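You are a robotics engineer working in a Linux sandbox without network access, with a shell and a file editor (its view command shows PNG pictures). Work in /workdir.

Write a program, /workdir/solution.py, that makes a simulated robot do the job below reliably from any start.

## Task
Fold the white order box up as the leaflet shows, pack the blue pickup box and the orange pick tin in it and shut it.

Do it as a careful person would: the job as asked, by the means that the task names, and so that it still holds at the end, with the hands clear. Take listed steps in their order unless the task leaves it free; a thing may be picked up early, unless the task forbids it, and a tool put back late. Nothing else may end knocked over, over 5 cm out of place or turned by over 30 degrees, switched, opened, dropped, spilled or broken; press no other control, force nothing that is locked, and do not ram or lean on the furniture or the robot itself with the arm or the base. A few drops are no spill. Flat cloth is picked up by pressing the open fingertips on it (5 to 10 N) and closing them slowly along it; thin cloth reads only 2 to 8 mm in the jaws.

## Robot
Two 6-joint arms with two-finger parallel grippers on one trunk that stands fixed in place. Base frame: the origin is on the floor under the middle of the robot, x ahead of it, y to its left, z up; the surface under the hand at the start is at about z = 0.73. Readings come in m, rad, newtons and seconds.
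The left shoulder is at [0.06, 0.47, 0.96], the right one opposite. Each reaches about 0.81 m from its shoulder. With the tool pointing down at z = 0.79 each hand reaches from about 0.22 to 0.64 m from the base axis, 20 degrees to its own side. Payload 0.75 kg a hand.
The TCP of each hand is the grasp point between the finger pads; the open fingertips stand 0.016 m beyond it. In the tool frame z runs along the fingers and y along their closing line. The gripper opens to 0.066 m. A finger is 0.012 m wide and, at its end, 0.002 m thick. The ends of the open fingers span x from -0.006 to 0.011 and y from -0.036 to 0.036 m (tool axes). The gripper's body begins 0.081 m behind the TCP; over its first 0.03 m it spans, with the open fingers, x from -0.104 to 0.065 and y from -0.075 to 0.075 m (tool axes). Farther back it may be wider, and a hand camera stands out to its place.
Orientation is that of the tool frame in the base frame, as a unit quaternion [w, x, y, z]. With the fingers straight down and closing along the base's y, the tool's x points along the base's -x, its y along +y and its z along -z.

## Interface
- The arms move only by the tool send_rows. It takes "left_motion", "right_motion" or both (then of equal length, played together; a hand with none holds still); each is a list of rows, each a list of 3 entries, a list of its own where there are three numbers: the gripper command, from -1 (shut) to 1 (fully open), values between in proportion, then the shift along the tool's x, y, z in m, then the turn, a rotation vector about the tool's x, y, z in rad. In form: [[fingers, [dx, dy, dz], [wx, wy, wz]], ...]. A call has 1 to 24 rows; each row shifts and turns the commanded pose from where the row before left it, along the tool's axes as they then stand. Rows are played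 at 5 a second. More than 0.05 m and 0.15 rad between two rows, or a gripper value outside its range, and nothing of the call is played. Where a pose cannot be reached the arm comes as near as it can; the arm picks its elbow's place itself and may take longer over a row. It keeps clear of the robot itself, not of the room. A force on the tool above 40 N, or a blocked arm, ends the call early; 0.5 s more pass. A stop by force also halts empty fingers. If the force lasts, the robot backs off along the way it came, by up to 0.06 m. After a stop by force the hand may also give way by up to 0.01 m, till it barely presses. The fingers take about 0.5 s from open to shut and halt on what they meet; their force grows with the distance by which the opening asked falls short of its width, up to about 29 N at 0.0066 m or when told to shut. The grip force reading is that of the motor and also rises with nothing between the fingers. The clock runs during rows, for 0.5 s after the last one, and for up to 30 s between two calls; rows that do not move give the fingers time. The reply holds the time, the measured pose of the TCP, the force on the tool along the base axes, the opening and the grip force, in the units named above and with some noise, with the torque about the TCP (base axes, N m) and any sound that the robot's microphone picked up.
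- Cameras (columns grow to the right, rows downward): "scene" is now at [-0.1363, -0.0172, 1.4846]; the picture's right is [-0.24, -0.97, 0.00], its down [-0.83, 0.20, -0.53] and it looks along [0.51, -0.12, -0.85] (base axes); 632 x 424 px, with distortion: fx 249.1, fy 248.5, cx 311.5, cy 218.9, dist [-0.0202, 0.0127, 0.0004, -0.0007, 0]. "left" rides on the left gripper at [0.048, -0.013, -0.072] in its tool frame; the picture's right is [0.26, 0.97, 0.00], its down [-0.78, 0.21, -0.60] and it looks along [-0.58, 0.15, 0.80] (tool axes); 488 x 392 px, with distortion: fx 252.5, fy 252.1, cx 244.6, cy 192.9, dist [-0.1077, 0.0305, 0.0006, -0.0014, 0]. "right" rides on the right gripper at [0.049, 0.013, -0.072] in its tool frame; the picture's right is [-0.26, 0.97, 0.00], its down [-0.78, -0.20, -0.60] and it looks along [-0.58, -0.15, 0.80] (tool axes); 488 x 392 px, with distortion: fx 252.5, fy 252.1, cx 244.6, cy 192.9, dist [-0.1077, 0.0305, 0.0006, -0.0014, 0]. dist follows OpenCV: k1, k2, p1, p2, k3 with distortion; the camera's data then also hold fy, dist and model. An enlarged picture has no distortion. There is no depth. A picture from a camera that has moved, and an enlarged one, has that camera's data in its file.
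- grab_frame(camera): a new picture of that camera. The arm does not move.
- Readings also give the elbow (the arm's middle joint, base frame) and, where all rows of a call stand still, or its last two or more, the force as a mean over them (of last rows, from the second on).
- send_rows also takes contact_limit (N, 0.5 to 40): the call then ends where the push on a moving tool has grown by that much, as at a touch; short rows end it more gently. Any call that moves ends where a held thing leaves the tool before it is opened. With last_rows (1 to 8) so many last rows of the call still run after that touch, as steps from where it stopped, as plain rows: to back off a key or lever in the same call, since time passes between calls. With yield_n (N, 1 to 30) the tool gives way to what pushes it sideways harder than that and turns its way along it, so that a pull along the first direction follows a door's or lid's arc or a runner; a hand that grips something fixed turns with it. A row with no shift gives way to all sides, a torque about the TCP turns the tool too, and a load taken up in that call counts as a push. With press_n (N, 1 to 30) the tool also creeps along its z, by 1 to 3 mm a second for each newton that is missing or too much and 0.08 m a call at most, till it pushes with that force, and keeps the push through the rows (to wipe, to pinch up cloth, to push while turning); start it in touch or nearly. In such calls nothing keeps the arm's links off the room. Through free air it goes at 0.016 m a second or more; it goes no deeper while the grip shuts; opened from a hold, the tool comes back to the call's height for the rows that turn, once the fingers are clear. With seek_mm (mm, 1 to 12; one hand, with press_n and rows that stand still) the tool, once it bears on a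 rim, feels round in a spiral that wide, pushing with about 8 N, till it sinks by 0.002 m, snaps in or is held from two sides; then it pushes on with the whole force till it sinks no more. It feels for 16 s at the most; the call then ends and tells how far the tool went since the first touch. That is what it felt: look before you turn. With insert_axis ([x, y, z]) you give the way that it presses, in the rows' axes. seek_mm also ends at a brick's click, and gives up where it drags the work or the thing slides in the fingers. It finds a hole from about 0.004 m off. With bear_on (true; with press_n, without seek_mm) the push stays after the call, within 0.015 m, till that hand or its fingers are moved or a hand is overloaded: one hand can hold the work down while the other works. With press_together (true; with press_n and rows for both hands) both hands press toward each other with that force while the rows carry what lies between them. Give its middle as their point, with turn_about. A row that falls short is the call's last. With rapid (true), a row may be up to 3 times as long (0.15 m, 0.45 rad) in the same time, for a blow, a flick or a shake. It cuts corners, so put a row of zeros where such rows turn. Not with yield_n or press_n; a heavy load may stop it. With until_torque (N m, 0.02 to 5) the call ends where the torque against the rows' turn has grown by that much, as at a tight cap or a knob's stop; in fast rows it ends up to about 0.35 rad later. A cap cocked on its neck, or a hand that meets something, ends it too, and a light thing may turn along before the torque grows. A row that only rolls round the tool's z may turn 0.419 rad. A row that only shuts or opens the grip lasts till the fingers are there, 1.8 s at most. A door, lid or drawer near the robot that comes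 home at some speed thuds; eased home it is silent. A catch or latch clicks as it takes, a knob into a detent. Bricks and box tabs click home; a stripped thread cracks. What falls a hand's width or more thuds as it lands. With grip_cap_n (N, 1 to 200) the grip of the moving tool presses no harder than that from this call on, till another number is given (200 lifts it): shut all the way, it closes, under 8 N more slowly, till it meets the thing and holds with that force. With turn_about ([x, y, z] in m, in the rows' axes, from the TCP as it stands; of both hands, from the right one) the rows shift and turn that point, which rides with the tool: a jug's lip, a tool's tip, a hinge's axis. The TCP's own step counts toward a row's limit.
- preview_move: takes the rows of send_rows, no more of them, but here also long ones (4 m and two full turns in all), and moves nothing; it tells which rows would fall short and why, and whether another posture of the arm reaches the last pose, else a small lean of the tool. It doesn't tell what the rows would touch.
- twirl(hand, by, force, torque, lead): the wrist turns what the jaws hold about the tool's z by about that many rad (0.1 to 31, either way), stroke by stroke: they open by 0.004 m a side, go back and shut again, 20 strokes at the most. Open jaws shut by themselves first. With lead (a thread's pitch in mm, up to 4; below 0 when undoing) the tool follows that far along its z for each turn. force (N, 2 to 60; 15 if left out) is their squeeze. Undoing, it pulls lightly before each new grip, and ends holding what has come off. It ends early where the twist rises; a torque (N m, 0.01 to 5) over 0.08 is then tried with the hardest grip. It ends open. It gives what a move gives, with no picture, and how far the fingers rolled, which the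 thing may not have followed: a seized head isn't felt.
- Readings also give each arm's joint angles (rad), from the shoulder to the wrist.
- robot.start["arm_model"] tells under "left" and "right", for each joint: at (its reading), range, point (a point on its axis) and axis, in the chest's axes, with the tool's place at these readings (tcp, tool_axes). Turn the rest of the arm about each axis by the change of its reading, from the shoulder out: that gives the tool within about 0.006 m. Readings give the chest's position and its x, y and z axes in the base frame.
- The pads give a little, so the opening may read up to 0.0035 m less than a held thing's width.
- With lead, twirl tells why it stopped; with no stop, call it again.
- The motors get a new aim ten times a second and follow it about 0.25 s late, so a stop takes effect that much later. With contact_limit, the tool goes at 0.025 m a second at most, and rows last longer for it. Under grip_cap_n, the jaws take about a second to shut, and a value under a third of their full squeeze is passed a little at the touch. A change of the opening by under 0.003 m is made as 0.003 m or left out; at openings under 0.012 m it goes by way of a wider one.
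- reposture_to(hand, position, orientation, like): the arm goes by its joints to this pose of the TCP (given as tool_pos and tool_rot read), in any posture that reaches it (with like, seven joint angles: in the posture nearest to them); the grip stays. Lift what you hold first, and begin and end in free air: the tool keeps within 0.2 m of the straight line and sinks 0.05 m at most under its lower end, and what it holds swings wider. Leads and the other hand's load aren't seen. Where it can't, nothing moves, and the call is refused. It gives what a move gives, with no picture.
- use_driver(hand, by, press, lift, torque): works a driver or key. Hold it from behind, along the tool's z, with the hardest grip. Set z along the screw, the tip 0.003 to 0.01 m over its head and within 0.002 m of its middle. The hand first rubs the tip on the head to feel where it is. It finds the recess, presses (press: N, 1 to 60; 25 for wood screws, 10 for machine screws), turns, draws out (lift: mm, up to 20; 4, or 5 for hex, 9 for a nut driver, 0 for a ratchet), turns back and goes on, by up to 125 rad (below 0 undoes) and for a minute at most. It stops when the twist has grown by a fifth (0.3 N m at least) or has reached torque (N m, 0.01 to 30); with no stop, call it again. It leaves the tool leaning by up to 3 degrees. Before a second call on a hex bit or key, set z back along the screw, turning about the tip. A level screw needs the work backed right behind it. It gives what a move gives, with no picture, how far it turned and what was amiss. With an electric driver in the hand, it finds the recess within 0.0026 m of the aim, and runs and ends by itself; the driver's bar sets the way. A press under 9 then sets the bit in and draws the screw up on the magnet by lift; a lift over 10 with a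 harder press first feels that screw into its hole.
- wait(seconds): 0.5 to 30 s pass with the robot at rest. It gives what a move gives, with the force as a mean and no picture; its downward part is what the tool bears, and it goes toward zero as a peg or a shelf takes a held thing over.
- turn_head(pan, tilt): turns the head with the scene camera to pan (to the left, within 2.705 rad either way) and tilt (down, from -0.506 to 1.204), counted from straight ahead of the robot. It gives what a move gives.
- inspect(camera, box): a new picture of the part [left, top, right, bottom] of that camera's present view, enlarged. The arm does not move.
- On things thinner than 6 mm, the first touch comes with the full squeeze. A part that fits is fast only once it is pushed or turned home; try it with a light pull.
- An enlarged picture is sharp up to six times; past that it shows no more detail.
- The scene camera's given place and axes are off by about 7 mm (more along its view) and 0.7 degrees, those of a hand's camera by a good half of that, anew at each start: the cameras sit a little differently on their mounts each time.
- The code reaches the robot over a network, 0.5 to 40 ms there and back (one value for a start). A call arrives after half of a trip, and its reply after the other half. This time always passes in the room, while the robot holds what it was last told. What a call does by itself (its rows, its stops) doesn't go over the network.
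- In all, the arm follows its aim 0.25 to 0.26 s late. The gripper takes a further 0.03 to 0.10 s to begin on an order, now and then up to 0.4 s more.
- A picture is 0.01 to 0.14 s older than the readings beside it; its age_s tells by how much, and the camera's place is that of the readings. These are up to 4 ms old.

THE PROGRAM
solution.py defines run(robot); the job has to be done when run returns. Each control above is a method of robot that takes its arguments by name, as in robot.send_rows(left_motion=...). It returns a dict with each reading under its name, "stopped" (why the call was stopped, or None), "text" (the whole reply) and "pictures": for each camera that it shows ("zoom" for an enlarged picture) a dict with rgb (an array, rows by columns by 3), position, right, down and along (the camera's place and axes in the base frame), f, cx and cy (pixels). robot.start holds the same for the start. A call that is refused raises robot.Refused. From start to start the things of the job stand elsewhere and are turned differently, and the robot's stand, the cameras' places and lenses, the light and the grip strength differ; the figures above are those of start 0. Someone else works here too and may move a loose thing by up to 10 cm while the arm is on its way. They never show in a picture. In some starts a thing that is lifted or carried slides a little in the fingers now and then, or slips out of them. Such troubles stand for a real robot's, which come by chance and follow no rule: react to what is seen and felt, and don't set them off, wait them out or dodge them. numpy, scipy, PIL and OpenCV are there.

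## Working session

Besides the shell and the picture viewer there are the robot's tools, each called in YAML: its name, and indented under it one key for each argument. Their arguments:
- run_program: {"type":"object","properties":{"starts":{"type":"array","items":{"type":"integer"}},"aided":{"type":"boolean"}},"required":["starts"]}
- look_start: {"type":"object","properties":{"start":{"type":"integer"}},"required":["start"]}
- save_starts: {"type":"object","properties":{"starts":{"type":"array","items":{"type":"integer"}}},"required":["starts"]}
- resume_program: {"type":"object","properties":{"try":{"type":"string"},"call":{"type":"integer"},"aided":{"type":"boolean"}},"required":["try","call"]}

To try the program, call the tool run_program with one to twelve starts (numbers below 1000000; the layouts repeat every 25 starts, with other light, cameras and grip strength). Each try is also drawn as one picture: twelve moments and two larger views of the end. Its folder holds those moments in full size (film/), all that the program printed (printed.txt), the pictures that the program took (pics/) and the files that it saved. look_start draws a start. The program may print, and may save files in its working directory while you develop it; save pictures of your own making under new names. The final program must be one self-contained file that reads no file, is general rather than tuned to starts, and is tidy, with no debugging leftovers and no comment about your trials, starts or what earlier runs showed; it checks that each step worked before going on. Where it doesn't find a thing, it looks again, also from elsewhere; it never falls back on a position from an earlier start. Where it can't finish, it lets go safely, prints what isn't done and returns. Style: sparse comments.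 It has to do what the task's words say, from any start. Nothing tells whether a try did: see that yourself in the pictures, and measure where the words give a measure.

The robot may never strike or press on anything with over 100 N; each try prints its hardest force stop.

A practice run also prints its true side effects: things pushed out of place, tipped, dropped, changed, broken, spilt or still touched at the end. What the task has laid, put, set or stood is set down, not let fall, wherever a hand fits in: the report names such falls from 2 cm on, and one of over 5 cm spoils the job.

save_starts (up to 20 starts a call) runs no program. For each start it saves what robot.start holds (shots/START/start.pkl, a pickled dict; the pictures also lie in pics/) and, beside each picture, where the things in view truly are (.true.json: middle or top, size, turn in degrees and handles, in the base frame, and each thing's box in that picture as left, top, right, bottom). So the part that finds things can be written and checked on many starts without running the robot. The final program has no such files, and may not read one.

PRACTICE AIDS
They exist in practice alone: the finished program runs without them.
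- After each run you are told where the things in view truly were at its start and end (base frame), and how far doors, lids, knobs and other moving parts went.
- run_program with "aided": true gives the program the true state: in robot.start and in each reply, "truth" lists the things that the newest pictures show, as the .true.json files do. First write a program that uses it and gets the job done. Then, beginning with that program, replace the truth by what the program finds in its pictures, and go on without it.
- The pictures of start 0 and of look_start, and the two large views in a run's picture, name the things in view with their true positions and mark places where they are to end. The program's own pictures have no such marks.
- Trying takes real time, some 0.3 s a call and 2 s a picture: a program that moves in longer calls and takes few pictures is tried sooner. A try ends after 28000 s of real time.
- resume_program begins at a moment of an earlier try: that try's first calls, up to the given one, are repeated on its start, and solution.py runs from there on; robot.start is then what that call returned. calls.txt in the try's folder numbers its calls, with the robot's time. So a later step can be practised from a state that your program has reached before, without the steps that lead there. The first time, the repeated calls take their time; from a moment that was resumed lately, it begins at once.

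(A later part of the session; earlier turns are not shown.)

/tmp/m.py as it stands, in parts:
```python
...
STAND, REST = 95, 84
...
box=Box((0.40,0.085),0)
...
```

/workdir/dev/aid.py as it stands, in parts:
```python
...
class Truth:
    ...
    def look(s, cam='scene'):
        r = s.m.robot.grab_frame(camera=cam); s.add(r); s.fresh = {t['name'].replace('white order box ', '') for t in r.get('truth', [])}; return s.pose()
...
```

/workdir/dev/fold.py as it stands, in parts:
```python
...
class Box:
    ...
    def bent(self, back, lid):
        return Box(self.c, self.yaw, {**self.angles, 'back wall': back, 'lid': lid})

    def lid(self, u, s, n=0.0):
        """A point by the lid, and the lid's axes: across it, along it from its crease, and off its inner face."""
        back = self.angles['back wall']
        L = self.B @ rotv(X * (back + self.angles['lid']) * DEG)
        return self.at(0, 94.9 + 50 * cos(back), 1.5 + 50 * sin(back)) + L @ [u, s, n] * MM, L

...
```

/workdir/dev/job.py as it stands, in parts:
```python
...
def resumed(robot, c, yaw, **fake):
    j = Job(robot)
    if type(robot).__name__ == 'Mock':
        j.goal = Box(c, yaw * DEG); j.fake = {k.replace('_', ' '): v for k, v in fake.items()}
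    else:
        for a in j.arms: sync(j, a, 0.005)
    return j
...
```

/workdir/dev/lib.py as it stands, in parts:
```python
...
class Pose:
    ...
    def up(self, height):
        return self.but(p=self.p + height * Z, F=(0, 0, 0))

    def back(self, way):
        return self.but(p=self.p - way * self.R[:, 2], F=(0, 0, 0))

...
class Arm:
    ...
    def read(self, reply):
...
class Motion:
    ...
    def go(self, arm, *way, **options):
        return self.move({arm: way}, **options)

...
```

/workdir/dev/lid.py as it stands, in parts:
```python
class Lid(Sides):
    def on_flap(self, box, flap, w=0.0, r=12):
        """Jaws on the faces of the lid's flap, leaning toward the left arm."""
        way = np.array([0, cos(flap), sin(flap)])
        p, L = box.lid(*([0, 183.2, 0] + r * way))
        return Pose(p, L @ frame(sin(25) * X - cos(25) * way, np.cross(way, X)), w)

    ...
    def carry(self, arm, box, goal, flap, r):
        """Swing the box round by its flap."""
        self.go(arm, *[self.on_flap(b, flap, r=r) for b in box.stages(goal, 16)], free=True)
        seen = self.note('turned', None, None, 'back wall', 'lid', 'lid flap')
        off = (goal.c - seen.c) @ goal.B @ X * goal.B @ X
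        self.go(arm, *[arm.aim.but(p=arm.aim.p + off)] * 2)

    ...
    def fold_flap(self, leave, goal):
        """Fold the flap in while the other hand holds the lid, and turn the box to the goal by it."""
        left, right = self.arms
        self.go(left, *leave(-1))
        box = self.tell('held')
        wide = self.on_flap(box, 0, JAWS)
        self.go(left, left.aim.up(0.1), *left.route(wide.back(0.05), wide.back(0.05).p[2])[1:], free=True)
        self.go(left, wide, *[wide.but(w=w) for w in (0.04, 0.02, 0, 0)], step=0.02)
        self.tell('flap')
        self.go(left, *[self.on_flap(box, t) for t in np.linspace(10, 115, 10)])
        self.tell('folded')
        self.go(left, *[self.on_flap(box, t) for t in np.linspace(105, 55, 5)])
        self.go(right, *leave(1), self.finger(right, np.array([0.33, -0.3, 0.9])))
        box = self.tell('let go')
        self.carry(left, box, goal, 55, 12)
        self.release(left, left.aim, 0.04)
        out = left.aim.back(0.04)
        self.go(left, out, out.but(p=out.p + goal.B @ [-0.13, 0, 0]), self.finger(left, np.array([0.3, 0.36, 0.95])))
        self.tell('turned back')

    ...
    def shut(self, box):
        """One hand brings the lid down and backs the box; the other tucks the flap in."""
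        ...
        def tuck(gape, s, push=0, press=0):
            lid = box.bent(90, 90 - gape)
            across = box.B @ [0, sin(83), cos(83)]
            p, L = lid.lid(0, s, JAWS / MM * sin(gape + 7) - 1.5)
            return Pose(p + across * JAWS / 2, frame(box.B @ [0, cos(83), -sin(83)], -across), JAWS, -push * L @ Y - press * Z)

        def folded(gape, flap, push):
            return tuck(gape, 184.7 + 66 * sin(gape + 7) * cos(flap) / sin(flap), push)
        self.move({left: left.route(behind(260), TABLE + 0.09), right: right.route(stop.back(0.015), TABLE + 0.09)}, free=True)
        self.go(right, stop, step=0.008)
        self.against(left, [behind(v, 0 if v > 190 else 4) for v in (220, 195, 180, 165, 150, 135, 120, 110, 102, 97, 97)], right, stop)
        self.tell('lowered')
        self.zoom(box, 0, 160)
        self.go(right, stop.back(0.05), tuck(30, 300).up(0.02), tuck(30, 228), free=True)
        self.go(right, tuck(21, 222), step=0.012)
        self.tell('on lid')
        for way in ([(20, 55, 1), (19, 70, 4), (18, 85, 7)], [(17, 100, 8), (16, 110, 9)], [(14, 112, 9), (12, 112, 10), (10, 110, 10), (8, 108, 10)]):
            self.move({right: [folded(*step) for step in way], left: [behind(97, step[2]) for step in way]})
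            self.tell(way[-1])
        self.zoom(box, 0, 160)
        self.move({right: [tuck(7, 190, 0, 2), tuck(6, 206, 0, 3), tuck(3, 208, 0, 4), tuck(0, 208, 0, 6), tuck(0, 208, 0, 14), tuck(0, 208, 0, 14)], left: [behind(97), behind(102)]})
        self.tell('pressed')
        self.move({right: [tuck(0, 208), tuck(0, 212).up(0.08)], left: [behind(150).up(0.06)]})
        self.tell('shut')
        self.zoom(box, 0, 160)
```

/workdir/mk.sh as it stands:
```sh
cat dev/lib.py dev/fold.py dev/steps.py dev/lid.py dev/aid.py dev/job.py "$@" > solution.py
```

resume_program:
  try: "063_start10"
  call: 325
  aided: true

```text
start 10: the program ran to its end; ended at 382 s after 108 calls; force stops 1, the hardest at 40 N; side effects: wj box back is still touched; wj box flap is still touched; picture: runs/065_start10/film.png
truly, at the start (base frame, m): white order box middle [0.447, 0.113, 0.731], turned 2.0 degrees; blue pickup box middle [0.499, -0.257, 0.749], turned -179.0 degrees; white order box inside top [0.447, 0.115, 0.733], turned 2.0 degrees; orange pick tin middle [0.501, -0.17, 0.747], turned 173.0 degrees; white order box left side middle [0.33, 0.109, 0.731], turned to 0.0 degrees (shut 90.0, open 0.0); white order box inner wall middle [0.453, -0.065, 0.731], turned to 0.0 degrees (shut 90.0, open 0.0); order board middle [0.5, -0.215, 0.734], turned 178.0 degrees; white order box wall top middle [0.452, -0.037, 0.731], turned to -0.0 degrees (shut 90.0, open 0.0); white order box left front ear middle [0.335, -0.013, 0.731], turned to -0.0 degrees (shut 90.0, open 0.0); white order box left back ear middle [0.326, 0.23, 0.731], turned to 0.0 degrees (shut 90.0, open 0.0); white order box front wall middle [0.451, -0.009, 0.731],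 turned to -0.0 degrees (shut 90.0, open 0.0); white order box back wall middle [0.443, 0.235, 0.731], turned to -0.0 degrees (shut 90.0, open 0.0); white order box right front ear middle [0.568, -0.005, 0.731], turned to -0.0 degrees (shut 90.0, open 0.0); white order box left lid wing middle [0.332, 0.351, 0.731], turned to 0.0 degrees (shut 90.0, open 0.0); white order box right side middle [0.564, 0.117, 0.731], turned to 0.0 degrees (shut 90.0, open 0.0); white order box lid middle [0.438, 0.351, 0.731], turned to 0.0 degrees (shut 90.0, open 0.0)
truly, at the end (base frame, m): white order box middle [0.412, 0.016, 0.731], turned -1.0 degrees; blue pickup box middle [0.383, -0.001, 0.743], turned 89.0 degrees; orange pick tin middle [0.452, -0.004, 0.741], turned -90.0 degrees; white order box lid flap middle [0.411, -0.067, 0.803], turned to 88.4 degrees (shut 90.0, open 0.0); white order box back wall middle [0.413, 0.114, 0.757], turned to 86.3 degrees (shut 90.0, open 0.0); white order box wall top middle [0.411, -0.077, 0.782], turned to 80.8 degrees (shut 90.0, open 0.0); white order box right back ear middle [0.477, 0.109, 0.757], turned to 89.3 degrees (shut 90.0, open 0.0); white order box front wall middle [0.411, -0.081, 0.757], turned to 89.5 degrees (shut 90.0, open 0.0); white order box inner wall middle [0.411, -0.073, 0.758], turned to 98.3 degrees (shut 90.0, open 0.0); white order box lid middle [0.412, 0.027, 0.802], turned to 80.6 degrees (shut 90.0, open 0.0); white order box left back ear middle [0.349, 0.11, 0.757], turned to 89.3 degrees (shut 90.0, open 0.0); white order box right lid wing middle [0.495, 0.018, 0.784], turned to 101.6 degrees (shut 90.0, open 0.0); white order box left lid wing middle [0.326, 0.02, 0.784], turned to 93.1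 degrees (shut 90.0, open 0.0); white order box right side middle [0.504, 0.015, 0.757], turned to 88.8 degrees (shut 90.0, open 0.0); white order box left side middle [0.32, 0.017, 0.757], turned to 88.8 degrees (shut 90.0, open 0.0); order board middle [0.515, -0.225, 0.734], turned 172.0 degrees
truly, parts that move: white order box left side turns from 90 (shut) to 0 (open) degrees: 0 at the start, 0 to 88.8 on the way, 88.8 at the end; white order box inner wall turns from 90 (shut) to 0 (open) degrees: 0 at the start, 0 to 98.3 on the way, 98.3 at the end; white order box wall top turns from 90 (shut) to 0 (open) degrees: -0 at the start, -0 to 80.8 on the way, 80.8 at the end; white order box left front ear turns from 90 (shut) to 0 (open) degrees: -0 at the start, -0 to -0 on the way, -0 at the end; white order box left back ear turns from 90 (shut) to 0 (open) degrees: 0 at the start, 0 to 90.1 on the way, 89.3 at the end; white order box front wall turns from 90 (shut) to 0 (open) degrees: -0 at the start, -0 to 89.7 on the way, 89.5 at the end; white order box back wall turns from 90 (shut) to 0 (open) degrees: -0 at the start, -0 to 90.5 on the way, 86.3 at the end; white order box right front ear turns from 90 (shut) to 0 (open) degrees: -0 at the start, -0 to -0 on the way, -0 at the end
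free [(30, [0, 0, 0]), (30, [0, 0, 0])]  38.6 46.1 68.3 65.1 -9.6 [362   9] 0 -89
backed [(40, [-4, -1, -9]), (40, [4, 2, -7])]  40.1 45.4 70.9 68.5 -9.6 [355   9] 1 -89
round [(26, [-1, -1, -10]), (26, [0, 1, -7])]  39.2 43.6 132.1 130.8 -9.6 [352   8] 0 -89
pinched [(5, [-1, -3, -9]), (6, [-1, -2, -6])]  39.6 43.5 172.0 171.2 -9.6 [353  10] 0 -89
held [(45, [1, 1, -8]), (5, [-2, 0, -4])]  43.3 54.0 96.0 172.0 -9.6 [339  10] 0 -90
flap [(2, [2, 0, -3]), (5, [-1, 0, -4])]  43.8 54.3 95.9 171.9 -3.4 [342  11] 0 -90
folded [(2, [10, -10, -2]), (5, [-1, 1, -3])]  42.1 56.3 95.9 172.0 113.3 [341   6] 1 -89
let go [(2, [2, -1, 1]), (0, [0, 0, 0])]  39.8 50.8 95.9 103.4 60.8 [323  10] 1 -89
turned  33.4 43.3 68.6 [350 -12] 5 -5
turned back [(0, [4, 1, 3]), (0, [0, 1, 0])]  34.5 44.7 95.9 103.3 58.5 [378  -3] 0 -4
held 0.0517 8.7
held 0.0405 1.6
lowered [(66, [1, -4, 4]), (0, [1, 2, 1])]  90.5 58.2 95.6 103.3 58.3 [378  -7] 0 -5
on lid [(66, [10, 2, 3]), (63, [15, -15, 2])]  84.9 72.1 94.6 103.0 100.5 [378  -7] 0 -5
FAILED stopped in row 3 (right hand): the force on the tool passed its limit at 40 N (the readings are from after the stop); the commanded pose is now the measured one ['run:749', 'shut:669']
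```

```bash
cd /workdir
python - <<'E'
s=open('dev/lid.py').read()
s=s.replace("""        self.go(right, stop.back(0.05), tuck(30, 300).up(0.02), tuck(30, 228), free=True)
        self.go(right, tuck(21, 222), step=0.012)
""","""        self.go(right, stop.back(0.05), tuck(32, 290).up(0.02), tuck(32, 250).up(0.04), tuck(32, 208).up(0.04), tuck(32, 208).up(0.018), free=True)
        self.go(right, tuck(32, 208), tuck(21, 210), step=0.012)
""")
s=s.replace("[(20, 55, 1), (19, 70, 4), (18, 85, 7)]","[(20, 60, 1), (19, 70, 4), (18, 85, 7)]")
s=s.replace("self.carry(left, box, goal, 55, 12)","self.go(left, self.on_flap(box.bent(38, 46), 58))\n        self.carry(left, box.bent(38, 46), goal, 58, 12)")
open('dev/lid.py','w').write(s)
E
cat > dev/i8.py <<'E'
@guarded
def run(robot):
    j = resumed(robot, (0.378, -0.003), -4, back_wall=38, lid=46)
    j.shut(j.look())
E
sh mk.sh dev/i8.py; python mock.py 10 | cut -c1-200 | grep -E "UNR|TOO|Err|FAIL|line"; tail -24 runs/065_start10/calls.txt | grep -v preview| tr '\n' ';'
```

```text
UNR HANDS 8 ['shut:670'] 0.029
410 364.6 s send_rows;412 365.6 s send_rows;414 366.8 s send_rows;415 366.8 s grab_frame;417 370.8 s send_rows;419 371.8 s send_rows;421 374.7 s send_rows;422 374.8 s grab_frame;423 374.8 s grab_frame;424 374.9 s grab_frame;425 374.9 s inspect;427 379.3 s send_rows;429 380.5 s send_rows;430 380.5 s grab_frame;431 380.5 s grab_frame;433 382.0 s send_rows;
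```

resume_program:
  try: "065_start10"
  call: 415
  aided: true

```text
start 10: the program ran to its end; ended at 391 s after 43 calls; force stops 0; side effects: wj box lid is still touched; picture: runs/066_start10/film.png
truly, at the start (base frame, m): white order box middle [0.447, 0.113, 0.731], turned 2.0 degrees; blue pickup box middle [0.499, -0.257, 0.749], turned -179.0 degrees; white order box inside top [0.447, 0.115, 0.733], turned 2.0 degrees; orange pick tin middle [0.501, -0.17, 0.747], turned 173.0 degrees; white order box left side middle [0.33, 0.109, 0.731], turned to 0.0 degrees (shut 90.0, open 0.0); white order box inner wall middle [0.453, -0.065, 0.731], turned to 0.0 degrees (shut 90.0, open 0.0); order board middle [0.5, -0.215, 0.734], turned 178.0 degrees; white order box wall top middle [0.452, -0.037, 0.731], turned to -0.0 degrees (shut 90.0, open 0.0); white order box left front ear middle [0.335, -0.013, 0.731], turned to -0.0 degrees (shut 90.0, open 0.0); white order box left back ear middle [0.326, 0.23, 0.731], turned to 0.0 degrees (shut 90.0, open 0.0); white order box front wall middle [0.451, -0.009, 0.731], turned to -0.0 degrees (shut 90.0, open 0.0); white order box back wall middle [0.443, 0.235, 0.731], turned to -0.0 degrees (shut 90.0, open 0.0); white order box right front ear middle [0.568, -0.005, 0.731], turned to -0.0 degrees (shut 90.0, open 0.0); white order box left lid wing middle [0.332, 0.351, 0.731], turned to 0.0 degrees (shut 90.0, open 0.0); white order box right side middle [0.564, 0.117, 0.731], turned to 0.0 degrees (shut 90.0, open 0.0); white order box lid middle [0.438, 0.351, 0.731], turned to 0.0 degrees (shut 90.0, open 0.0)
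truly, at the end (base frame, m): white order box middle [0.373, -0.034, 0.731], turned -4.0 degrees; blue pickup box middle [0.344, -0.048, 0.743], turned 87.0 degrees; orange pick tin middle [0.412, -0.054, 0.741], turned -93.0 degrees; white order box lid flap middle [0.369, -0.103, 0.866], turned to 70.9 degrees (shut 90.0, open 0.0); white order box lid middle [0.374, -0.01, 0.83], turned to 64.4 degrees (shut 90.0, open 0.0); white order box wall top middle [0.367, -0.128, 0.782], turned to 80.8 degrees (shut 90.0, open 0.0); white order box inner wall middle [0.367, -0.124, 0.758], turned to 98.3 degrees (shut 90.0, open 0.0); white order box right lid wing middle [0.456, -0.028, 0.816], turned to 102.8 degrees (shut 90.0, open 0.0); white order box back wall middle [0.379, 0.065, 0.757], turned to 83.3 degrees (shut 90.0, open 0.0); white order box left lid wing middle [0.289, -0.018, 0.815], turned to 95.3 degrees (shut 90.0, open 0.0); white order box front wall middle [0.367, -0.131, 0.757], turned to 89.5 degrees (shut 90.0, open 0.0); white order box right back ear middle [0.443, 0.055, 0.757], turned to 89.1 degrees (shut 90.0, open 0.0); white order box left back ear middle [0.315, 0.063, 0.757], turned to 89.1 degrees (shut 90.0, open 0.0); white order box left side middle [0.281, -0.029, 0.757], turned to 88.8 degrees (shut 90.0, open 0.0); white order box right side middle [0.465, -0.04, 0.757], turned to 88.8 degrees (shut 90.0, open 0.0); order board middle [0.519, -0.237, 0.734], turned 176.0 degrees
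truly, parts that move: white order box left side turns from 90 (shut) to 0 (open) degrees: 0 at the start, 0 to 88.8 on the way, 88.8 at the end; white order box inner wall turns from 90 (shut) to 0 (open) degrees: 0 at the start, 0 to 98.3 on the way, 98.3 at the end; white order box wall top turns from 90 (shut) to 0 (open) degrees: -0 at the start, -0 to 80.8 on the way, 80.8 at the end; white order box left front ear turns from 90 (shut) to 0 (open) degrees: -0 at the start, -0 to -0 on the way, -0 at the end; white order box left back ear turns from 90 (shut) to 0 (open) degrees: 0 at the start, 0 to 89.3 on the way, 89.1 at the end; white order box front wall turns from 90 (shut) to 0 (open) degrees: -0 at the start, -0 to 89.5 on the way, 89.5 at the end; white order box back wall turns from 90 (shut) to 0 (open) degrees: -0 at the start, -0 to 86.8 on the way, 83.3 at the end; white order box right front ear turns from 90 (shut) to 0 (open) degrees: -0 at the start, -0 to -0 on the way, -0 at the end
lowered [(66, [-5, -3, -2]), (0, [-3, 1, -4])]  85.7 65.8 95.8 103.3 58.3 [378  -8] 0 -5
on lid [(66, [-5, -4, -2]), (66, [-1, 1, -1])]  85.8 72.7 95.8 103.3 58.5 [378  -8] 0 -5
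(18, 85, 7) [(66, [-6, -6, -2]), (66, [-2, 5, -4])]  85.7 76.2 95.7 103.2 103.7 [378  -8] 0 -5
(16, 110, 9) [(66, [-7, -6, -2]), (66, [-1, 2, -3])]  86.0 78.3 95.6 103.0 121.9 [378  -8] 0 -5
(8, 108, 10) [(66, [-5, -3, -2]), (66, [2, 8, 8])]  86.1 79.9 95.3 102.9 122.1 [378  -8] 0 -5
pressed [(66, [-3, 2, -6]), (66, [-2, 19, 16])]  86.8 82.4 95.3 102.8 122.3 [378  -8] 0 -5
shut [(66, [0, 1, -5]), (66, [-3, -1, -3])]  83.3 64.4 95.3 102.8 71.0 [378  -8] 0 -5
```

```bash
cd /workdir && ls dev runs | head -120 && wc -l dev/*.py
```

```text
dev:
a2.py
a3.py
a4.py
a5.py
aid.py
base.py
e1.py
e2.py
e3.py
e4.py
e5.py
e6.py
e7.py
e8.py
f1.py
fold.py
fold_old.py
g1.py
g2.py
g3.py
g4.py
g5.py
g6.py
g7.py
g8.py
g9.py
h1.py
h2.py
h3.py
h4.py
i1.py
i2.py
i3.py
i4.py
i5.py
i6.py
i7.py
i8.py
id1.py
id2.py
job.py
kin.py
lib.py
lid.py
steps.py
steps_051.py

runs:
003_start10
004_start10
005_start10
006_start10
007_start14
008_start14
009_start14
010_start10
011_start10
012_start10
013_start20
014_start20
014_start7
015_start20
016_start10
017_start10
018_start10
019_start10
020_start10
021_start10
022_start10
023_start10
024_start10
025_start10
026_start10
026_start3
026_start7
027_start10
028_start10
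029_start10
030_start10
031_start10
032_start10
033_start10
033_start2
034_start10
035_start10
036_start10
037_start10
038_start10
039_start10
040_start10
041_start10
042_start10
043_start10
044_start10
045_start10
046_start10
047_start10
048_start10
049_start10
050_start10
051_start10
052_start10
053_start10
054_start10
055_start10
056_start10
057_start10
058_start10
059_start10
060_start10
061_start10
062_start10
063_start10
064_start10
065_start10
066_start10
    18 dev/a2.py
    10 dev/a3.py
    18 dev/a4.py
    22 dev/a5.py
    27 dev/aid.py
   139 dev/base.py
    14 dev/e1.py
    27 dev/e2.py
    37 dev/e3.py
    14 dev/e4.py
    26 dev/e5.py
    31 dev/e6.py
    27 dev/e7.py
    24 dev/e8.py
    20 dev/f1.py
   102 dev/fold.py
   126 dev/fold_old.py
    27 dev/g1.py
    43 dev/g2.py
    25 dev/g3.py
    46 dev/g4.py
    34 dev/g5.py
    10 dev/g6.py
    16 dev/g7.py
     9 dev/g8.py
     5 dev/g9.py
    11 dev/h1.py
     7 dev/h2.py
     4 dev/h3.py
     6 dev/h4.py
     5 dev/i1.py
    12 dev/i2.py
    10 dev/i3.py
     7 dev/i4.py
    11 dev/i5.py
    12 dev/i6.py
    10 dev/i7.py
     4 dev/i8.py
    28 dev/id1.py
    17 dev/id2.py
    36 dev/job.py
    24 dev/kin.py
   225 dev/lib.py
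   178 dev/lid.py
   172 dev/steps.py
   151 dev/steps_051.py
  1827 total
```

```bash
cd /workdir && cat dev/lib.py
```

```text
import itertools
import re
import numpy as np
import cv2
from scipy.spatial.transform import Rotation as Rot

X, Y, Z = np.eye(3)
DEG = np.pi / 180
TABLE = 0.73
TIP = 0.016
JAWS = 0.066
KP = np.array([77, 210, 190, 38, 60, 15])
EFFORT = np.array([3, 3, 3, 0.8, 1.2, 0.3])
LOW = np.array([-3.05, -1.81, 0.04, -3.05, -1.83, -3.05])
HIGH = np.array([3.05, 1.22, 3.10, 3.05, 2.19, 3.05])
UPPER, FORE, HAND, CRANK = 0.3058, 0.3, 0.216, 0.196
FLANGE = np.array([[0, 0, 1.0], [0, 1, 0], [-1, 0, 0]])
HULL = np.array([[x, y, z] for xs, y0, zs in (((-22, 22), 75, (-97, -124)), ((48, 65), 22, (-86, -108)),
                                              ((-50, -104), 30, (-121, -156)), ((-35, 35), 35, (-216, -250)))
                 for x in xs for y in (-y0, y0) for z in zs]) / 1000


class Failed(Exception):
    pass


def unit(v):
    return np.asarray(v, float) / np.linalg.norm(v)


def rotv(v):
    return cv2.Rodrigues(np.asarray(v, float))[0]


def logr(R):
    return Rot.from_matrix(R).as_rotvec()


def frame(z, y):
    z = unit(z)
    y = unit(y - np.dot(y, z) * z)
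    return np.column_stack([np.cross(y, z), y, z])


class Pose:
    """Point between the fingertips, tool axes, jaw opening, and the push wanted at a point of the tool."""

    def __init__(self, p, R, w=JAWS, F=(0, 0, 0), at=(0, 0, 0)):
        self.p, self.R, self.w = np.array(p, float), R, w
        self.F, self.at = np.array(F, float), np.array(at, float)

    def but(self, **changes):
        return Pose(**{**vars(self), **changes})

    def up(self, height):
        return self.but(p=self.p + height * Z, F=(0, 0, 0))

    def back(self, way):
        return self.but(p=self.p - way * self.R[:, 2], F=(0, 0, 0))

    def toward(self, other, t):
        mix = lambda a, b: a + (b - a) * t
        return Pose(mix(self.p, other.p), self.R @ rotv(logr(self.R.T @ other.R) * t), mix(self.w, other.w),
                    mix(self.F, other.F), mix(self.at, other.at))


class Arm:
    def __init__(self, name, start):
        self.name = name
        self.side = 1 if name == 'left' else -1
        self.shoulder = np.array([0.06, 0.47 * self.side, 0.96])
        self.trim = np.array([0, -0.004, -0.001, 0.007, -0.002, -0.003])
        self.q = np.zeros(6)
        self.read(start)
        self.settle(self.opening)

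    def read(self, reply):
        get = lambda key: np.array(reply[f'{self.name}_{key}'])
        self.R = Rot.from_quat(np.roll(get('tool_rot'), -1)).as_matrix()
        self.tip = get('tool_pos') + TIP * self.R[:, 2]
        self.force, self.torque = get('wrist_force'), get('torque')
        self.opening, self.squeeze = float(get('opening')), float(get('grasp_force'))
        q = self.ik(self.tip, self.R)[0]
        self.went, self.q = np.clip((q - self.q) / 0.006, -1, 1), q

    def settle(self, w):
        """The commanded pose is the measured one."""
        self.cmd = self.aim = Pose(self.tip, self.R, w)
        self.qa, self.easy, self.band = self.q, self.q, np.zeros(6)
        self.slack, self.run, self.load, self.bias = np.zeros((4, 6))

    def fk(self, q):
        R, p, axes, points = np.eye(3), self.shoulder, [], []
        links = (0 * X, UPPER * (X * np.sin(CRANK) + Z * np.cos(CRANK)), 0 * X, FORE * X, 0 * X, HAND * X)
        for axis, angle, link in zip((Z, Y, Y, X, Y, X), q - [0, 0, np.pi / 2, 0, 0, 0], links):
            axes.append(R @ axis)
            points.append(p)
            R = R @ rotv(axis * angle)
            p = p + R @ link
        return p, R @ FLANGE, np.vstack([np.cross(axes, p - np.array(points)).T, np.array(axes).T])

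    def ik(self, p, R):
        d = p - HAND * R[:, 2] - self.shoulder
        reach = np.linalg.norm(d)
        far = np.clip(reach, 0.05, UPPER + FORE - 1e-4)
        yaw, rise = np.arctan2(d[1], d[0]), np.arcsin(d[2] / reach)
        corner = lambda a, b: np.arccos((a * a + far * far - b * b) / (2 * a * far))
        shoulder, slope = np.pi / 2 - rise - corner(UPPER, FORE) - CRANK, corner(FORE, UPPER) - rise
        M = (rotv(Z * yaw) @ rotv(Y * slope)).T @ R @ FLANGE.T
        return np.array([yaw, shoulder, slope + np.pi / 2 - shoulder, np.arctan2(M[1, 0], -M[2, 0]),
                         np.arccos(np.clip(M[0, 0], -1, 1)), np.arctan2(M[0, 1], M[0, 2])]), reach

    def room(self, poses):
        """How comfortably the arm gets through these poses: under 0 it doesn't, 1 is ample."""
        worst, before = 1.0, None
        for pose in poses:
            q, reach = self.ik(pose.p, pose.R)
            hull = pose.p + HULL @ pose.R.T
            plate = np.maximum(hull[:, 0] - 0.205, hull[:, 2] - 0.84).min()
            worst = min(worst, (0.592 - reach) / 0.05, (reach - 0.17) / 0.05, (np.minimum(q - LOW, HIGH - q).min() - 0.05) / 0.3,
                        (q[4] - 0.25) / 0.4, plate / 0.02, -1 if before is not None and np.abs(q - before).max() > 2.5 else 1)
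            before = q
        return worst

    def row(self, pose):
        """One row to the pose, with what the soft joints need on top for their friction and for the push."""
        q, reach = self.ik(pose.p, pose.R)
        far = reach - 0.45
        band = np.array([4.2, 11 + 28 * far, 5.2, 1.5, 1.5, 2]) / 1000
        sag = np.array([0, -55 * far, 44 * far + 220 * far ** 2, 0, 0, 0]) / 1000
        load = self.fk(q)[2].T @ np.r_[pose.F, np.cross(pose.R @ pose.at, pose.F)] / KP
        self.slack = np.clip(self.slack + (q - self.qa + load - self.load) / 0.002, -1, 1)
        self.run = np.where(self.run * (q - self.qa) < 0, 0, self.run) + q - self.qa
        self.qa, self.load, self.aim, self.band = q, load, pose, band
        self.easy = q + band * self.slack + load + self.bias
        was, goal = self.cmd.back(TIP), Pose(*self.fk(q + band * self.slack + sag + self.trim + load + self.bias)[:2]).back(TIP)
        shift, turn = was.R.T @ (goal.p - was.p), logr(was.R.T @ goal.R)
        share = 1 / max(1, np.linalg.norm(shift) / 0.049, np.linalg.norm(turn) / 0.148)
        self.cmd = was.toward(goal, share).back(-TIP)
        return [float(np.clip(2 * pose.w / JAWS - 1, -1, 1)), (shift * share).tolist(), (turn * share).tolist()]

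    def push(self):
        """The force that the tool puts on the work, from how far the joints are held back; smooth joints count most."""
        J = self.fk(self.q)[2]
        J = J[:3] + np.cross(J[3:].T, self.R @ self.aim.at).T
        doubt = KP * (0.004 + self.band * (1 - np.abs(self.went)))
        return np.linalg.lstsq(J.T / doubt[:, None], KP * (self.easy - self.q - self.band * self.went) / doubt, rcond=None)[0]

    def learn(self):
        moved = np.abs(self.run) > 0.012
        change = 0.6 * (moved | (np.arange(6) > 2)) * np.clip(self.qa - self.q, -0.015, 0.015)
        self.trim, self.easy = self.trim + change, self.easy - change
        self.qa = self.q

    def lean_in(self):
        """Push harder where the work holds the hand back."""
        self.bias = np.clip(self.bias + 0.6 * (self.qa - self.q), -EFFORT / KP, EFFORT / KP)

    def route(self, goal, height):
        """Over to the goal by the joints, with the fingertips at least this high."""
        ends = [e.up(max(0, height - e.p[2])) for e in (self.aim, goal)]
        qs = [self.ik(e.p, e.R)[0] for e in ends]
        count = int(max(np.abs(qs[1] - qs[0]).max() / 0.12, np.linalg.norm(ends[1].p - ends[0].p) / 0.036)) + 1
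        way = []
        for t in np.linspace(0, 1, count + 1):
            pose = Pose(*self.fk(qs[0] + (qs[1] - qs[0]) * t)[:2], ends[0].toward(ends[1], t).w)
            way.append(pose.up(max(0, height - pose.p[2])))
        return way + [goal]


class Motion:
    def __init__(self, robot):
        self.robot, self.clicks = robot, 0
        self.left, self.right = self.arms = [Arm(name, robot.start) for name in ('left', 'right')]

    def take(self, reply):
        for arm in self.arms:
            arm.read(reply)
        self.clicks += sum(line.count('click') for line in reply['text'].splitlines() if 'heard' in line)
        return reply

    def move(self, ways, step=0.035, turn=0.125, free=False, **options):
        rows = {}
        for arm, way in ways.items():
            rows[arm], a = [], arm.aim
            for b in way:
                count = int(np.ceil(max(np.linalg.norm(b.p - a.p) / step, np.linalg.norm(logr(a.R.T @ b.R)) / turn,
                                        np.linalg.norm(b.F - a.F) / 4, 1) - 1e-6))
                rows[arm] += [a.toward(b, (i + 1) / count) for i in range(count)]
                a = b
        while any(rows.values()):
            count = min(24, max(map(len, rows.values())))
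            poses = {arm: (way + [way[-1] if way else arm.aim] * count)[:count] for arm, way in rows.items()}
            call = {arm.name + '_motion': [arm.row(pose) for pose in way] for arm, way in poses.items()}
            text = self.robot.preview_move(**call)['text']
            if 'would fall short' in text:
                raise Failed(text)
            stop = self.take(self.robot.send_rows(**call, **options))['stopped']
            if stop:
                count = int(re.search(r'row (\d+)', stop + ' row 1').group(1))
                aims = {arm: poses[arm][count - 1] if arm in poses else arm.aim for arm in self.arms}
                for arm in self.arms:
                    arm.settle(aims[arm].w)
                if 'left the tool' not in stop:
                    raise Failed(stop)
                rows = {arm: [aims[arm]] + rows.get(arm, [])[count:] for arm in self.arms}
            else:
                rows = {arm: way[count:] for arm, way in rows.items()}
        if free:
            for arm in ways:
                arm.learn()
        return True

    def go(self, arm, *way, **options):
        return self.move({arm: way}, **options)

    def travel(self, arm, goal, height=TABLE + 0.085):
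        return self.go(arm, *arm.route(goal, height), goal, free=True)

    def release(self, arm, pose, w):
        for _ in range(3):
            self.go(arm, *[pose.but(w=w)] * 2, grip_cap_n=200)
            if arm.opening > w - 0.004:
                return
        raise Failed(f'the {arm.name} jaws did not open')
```

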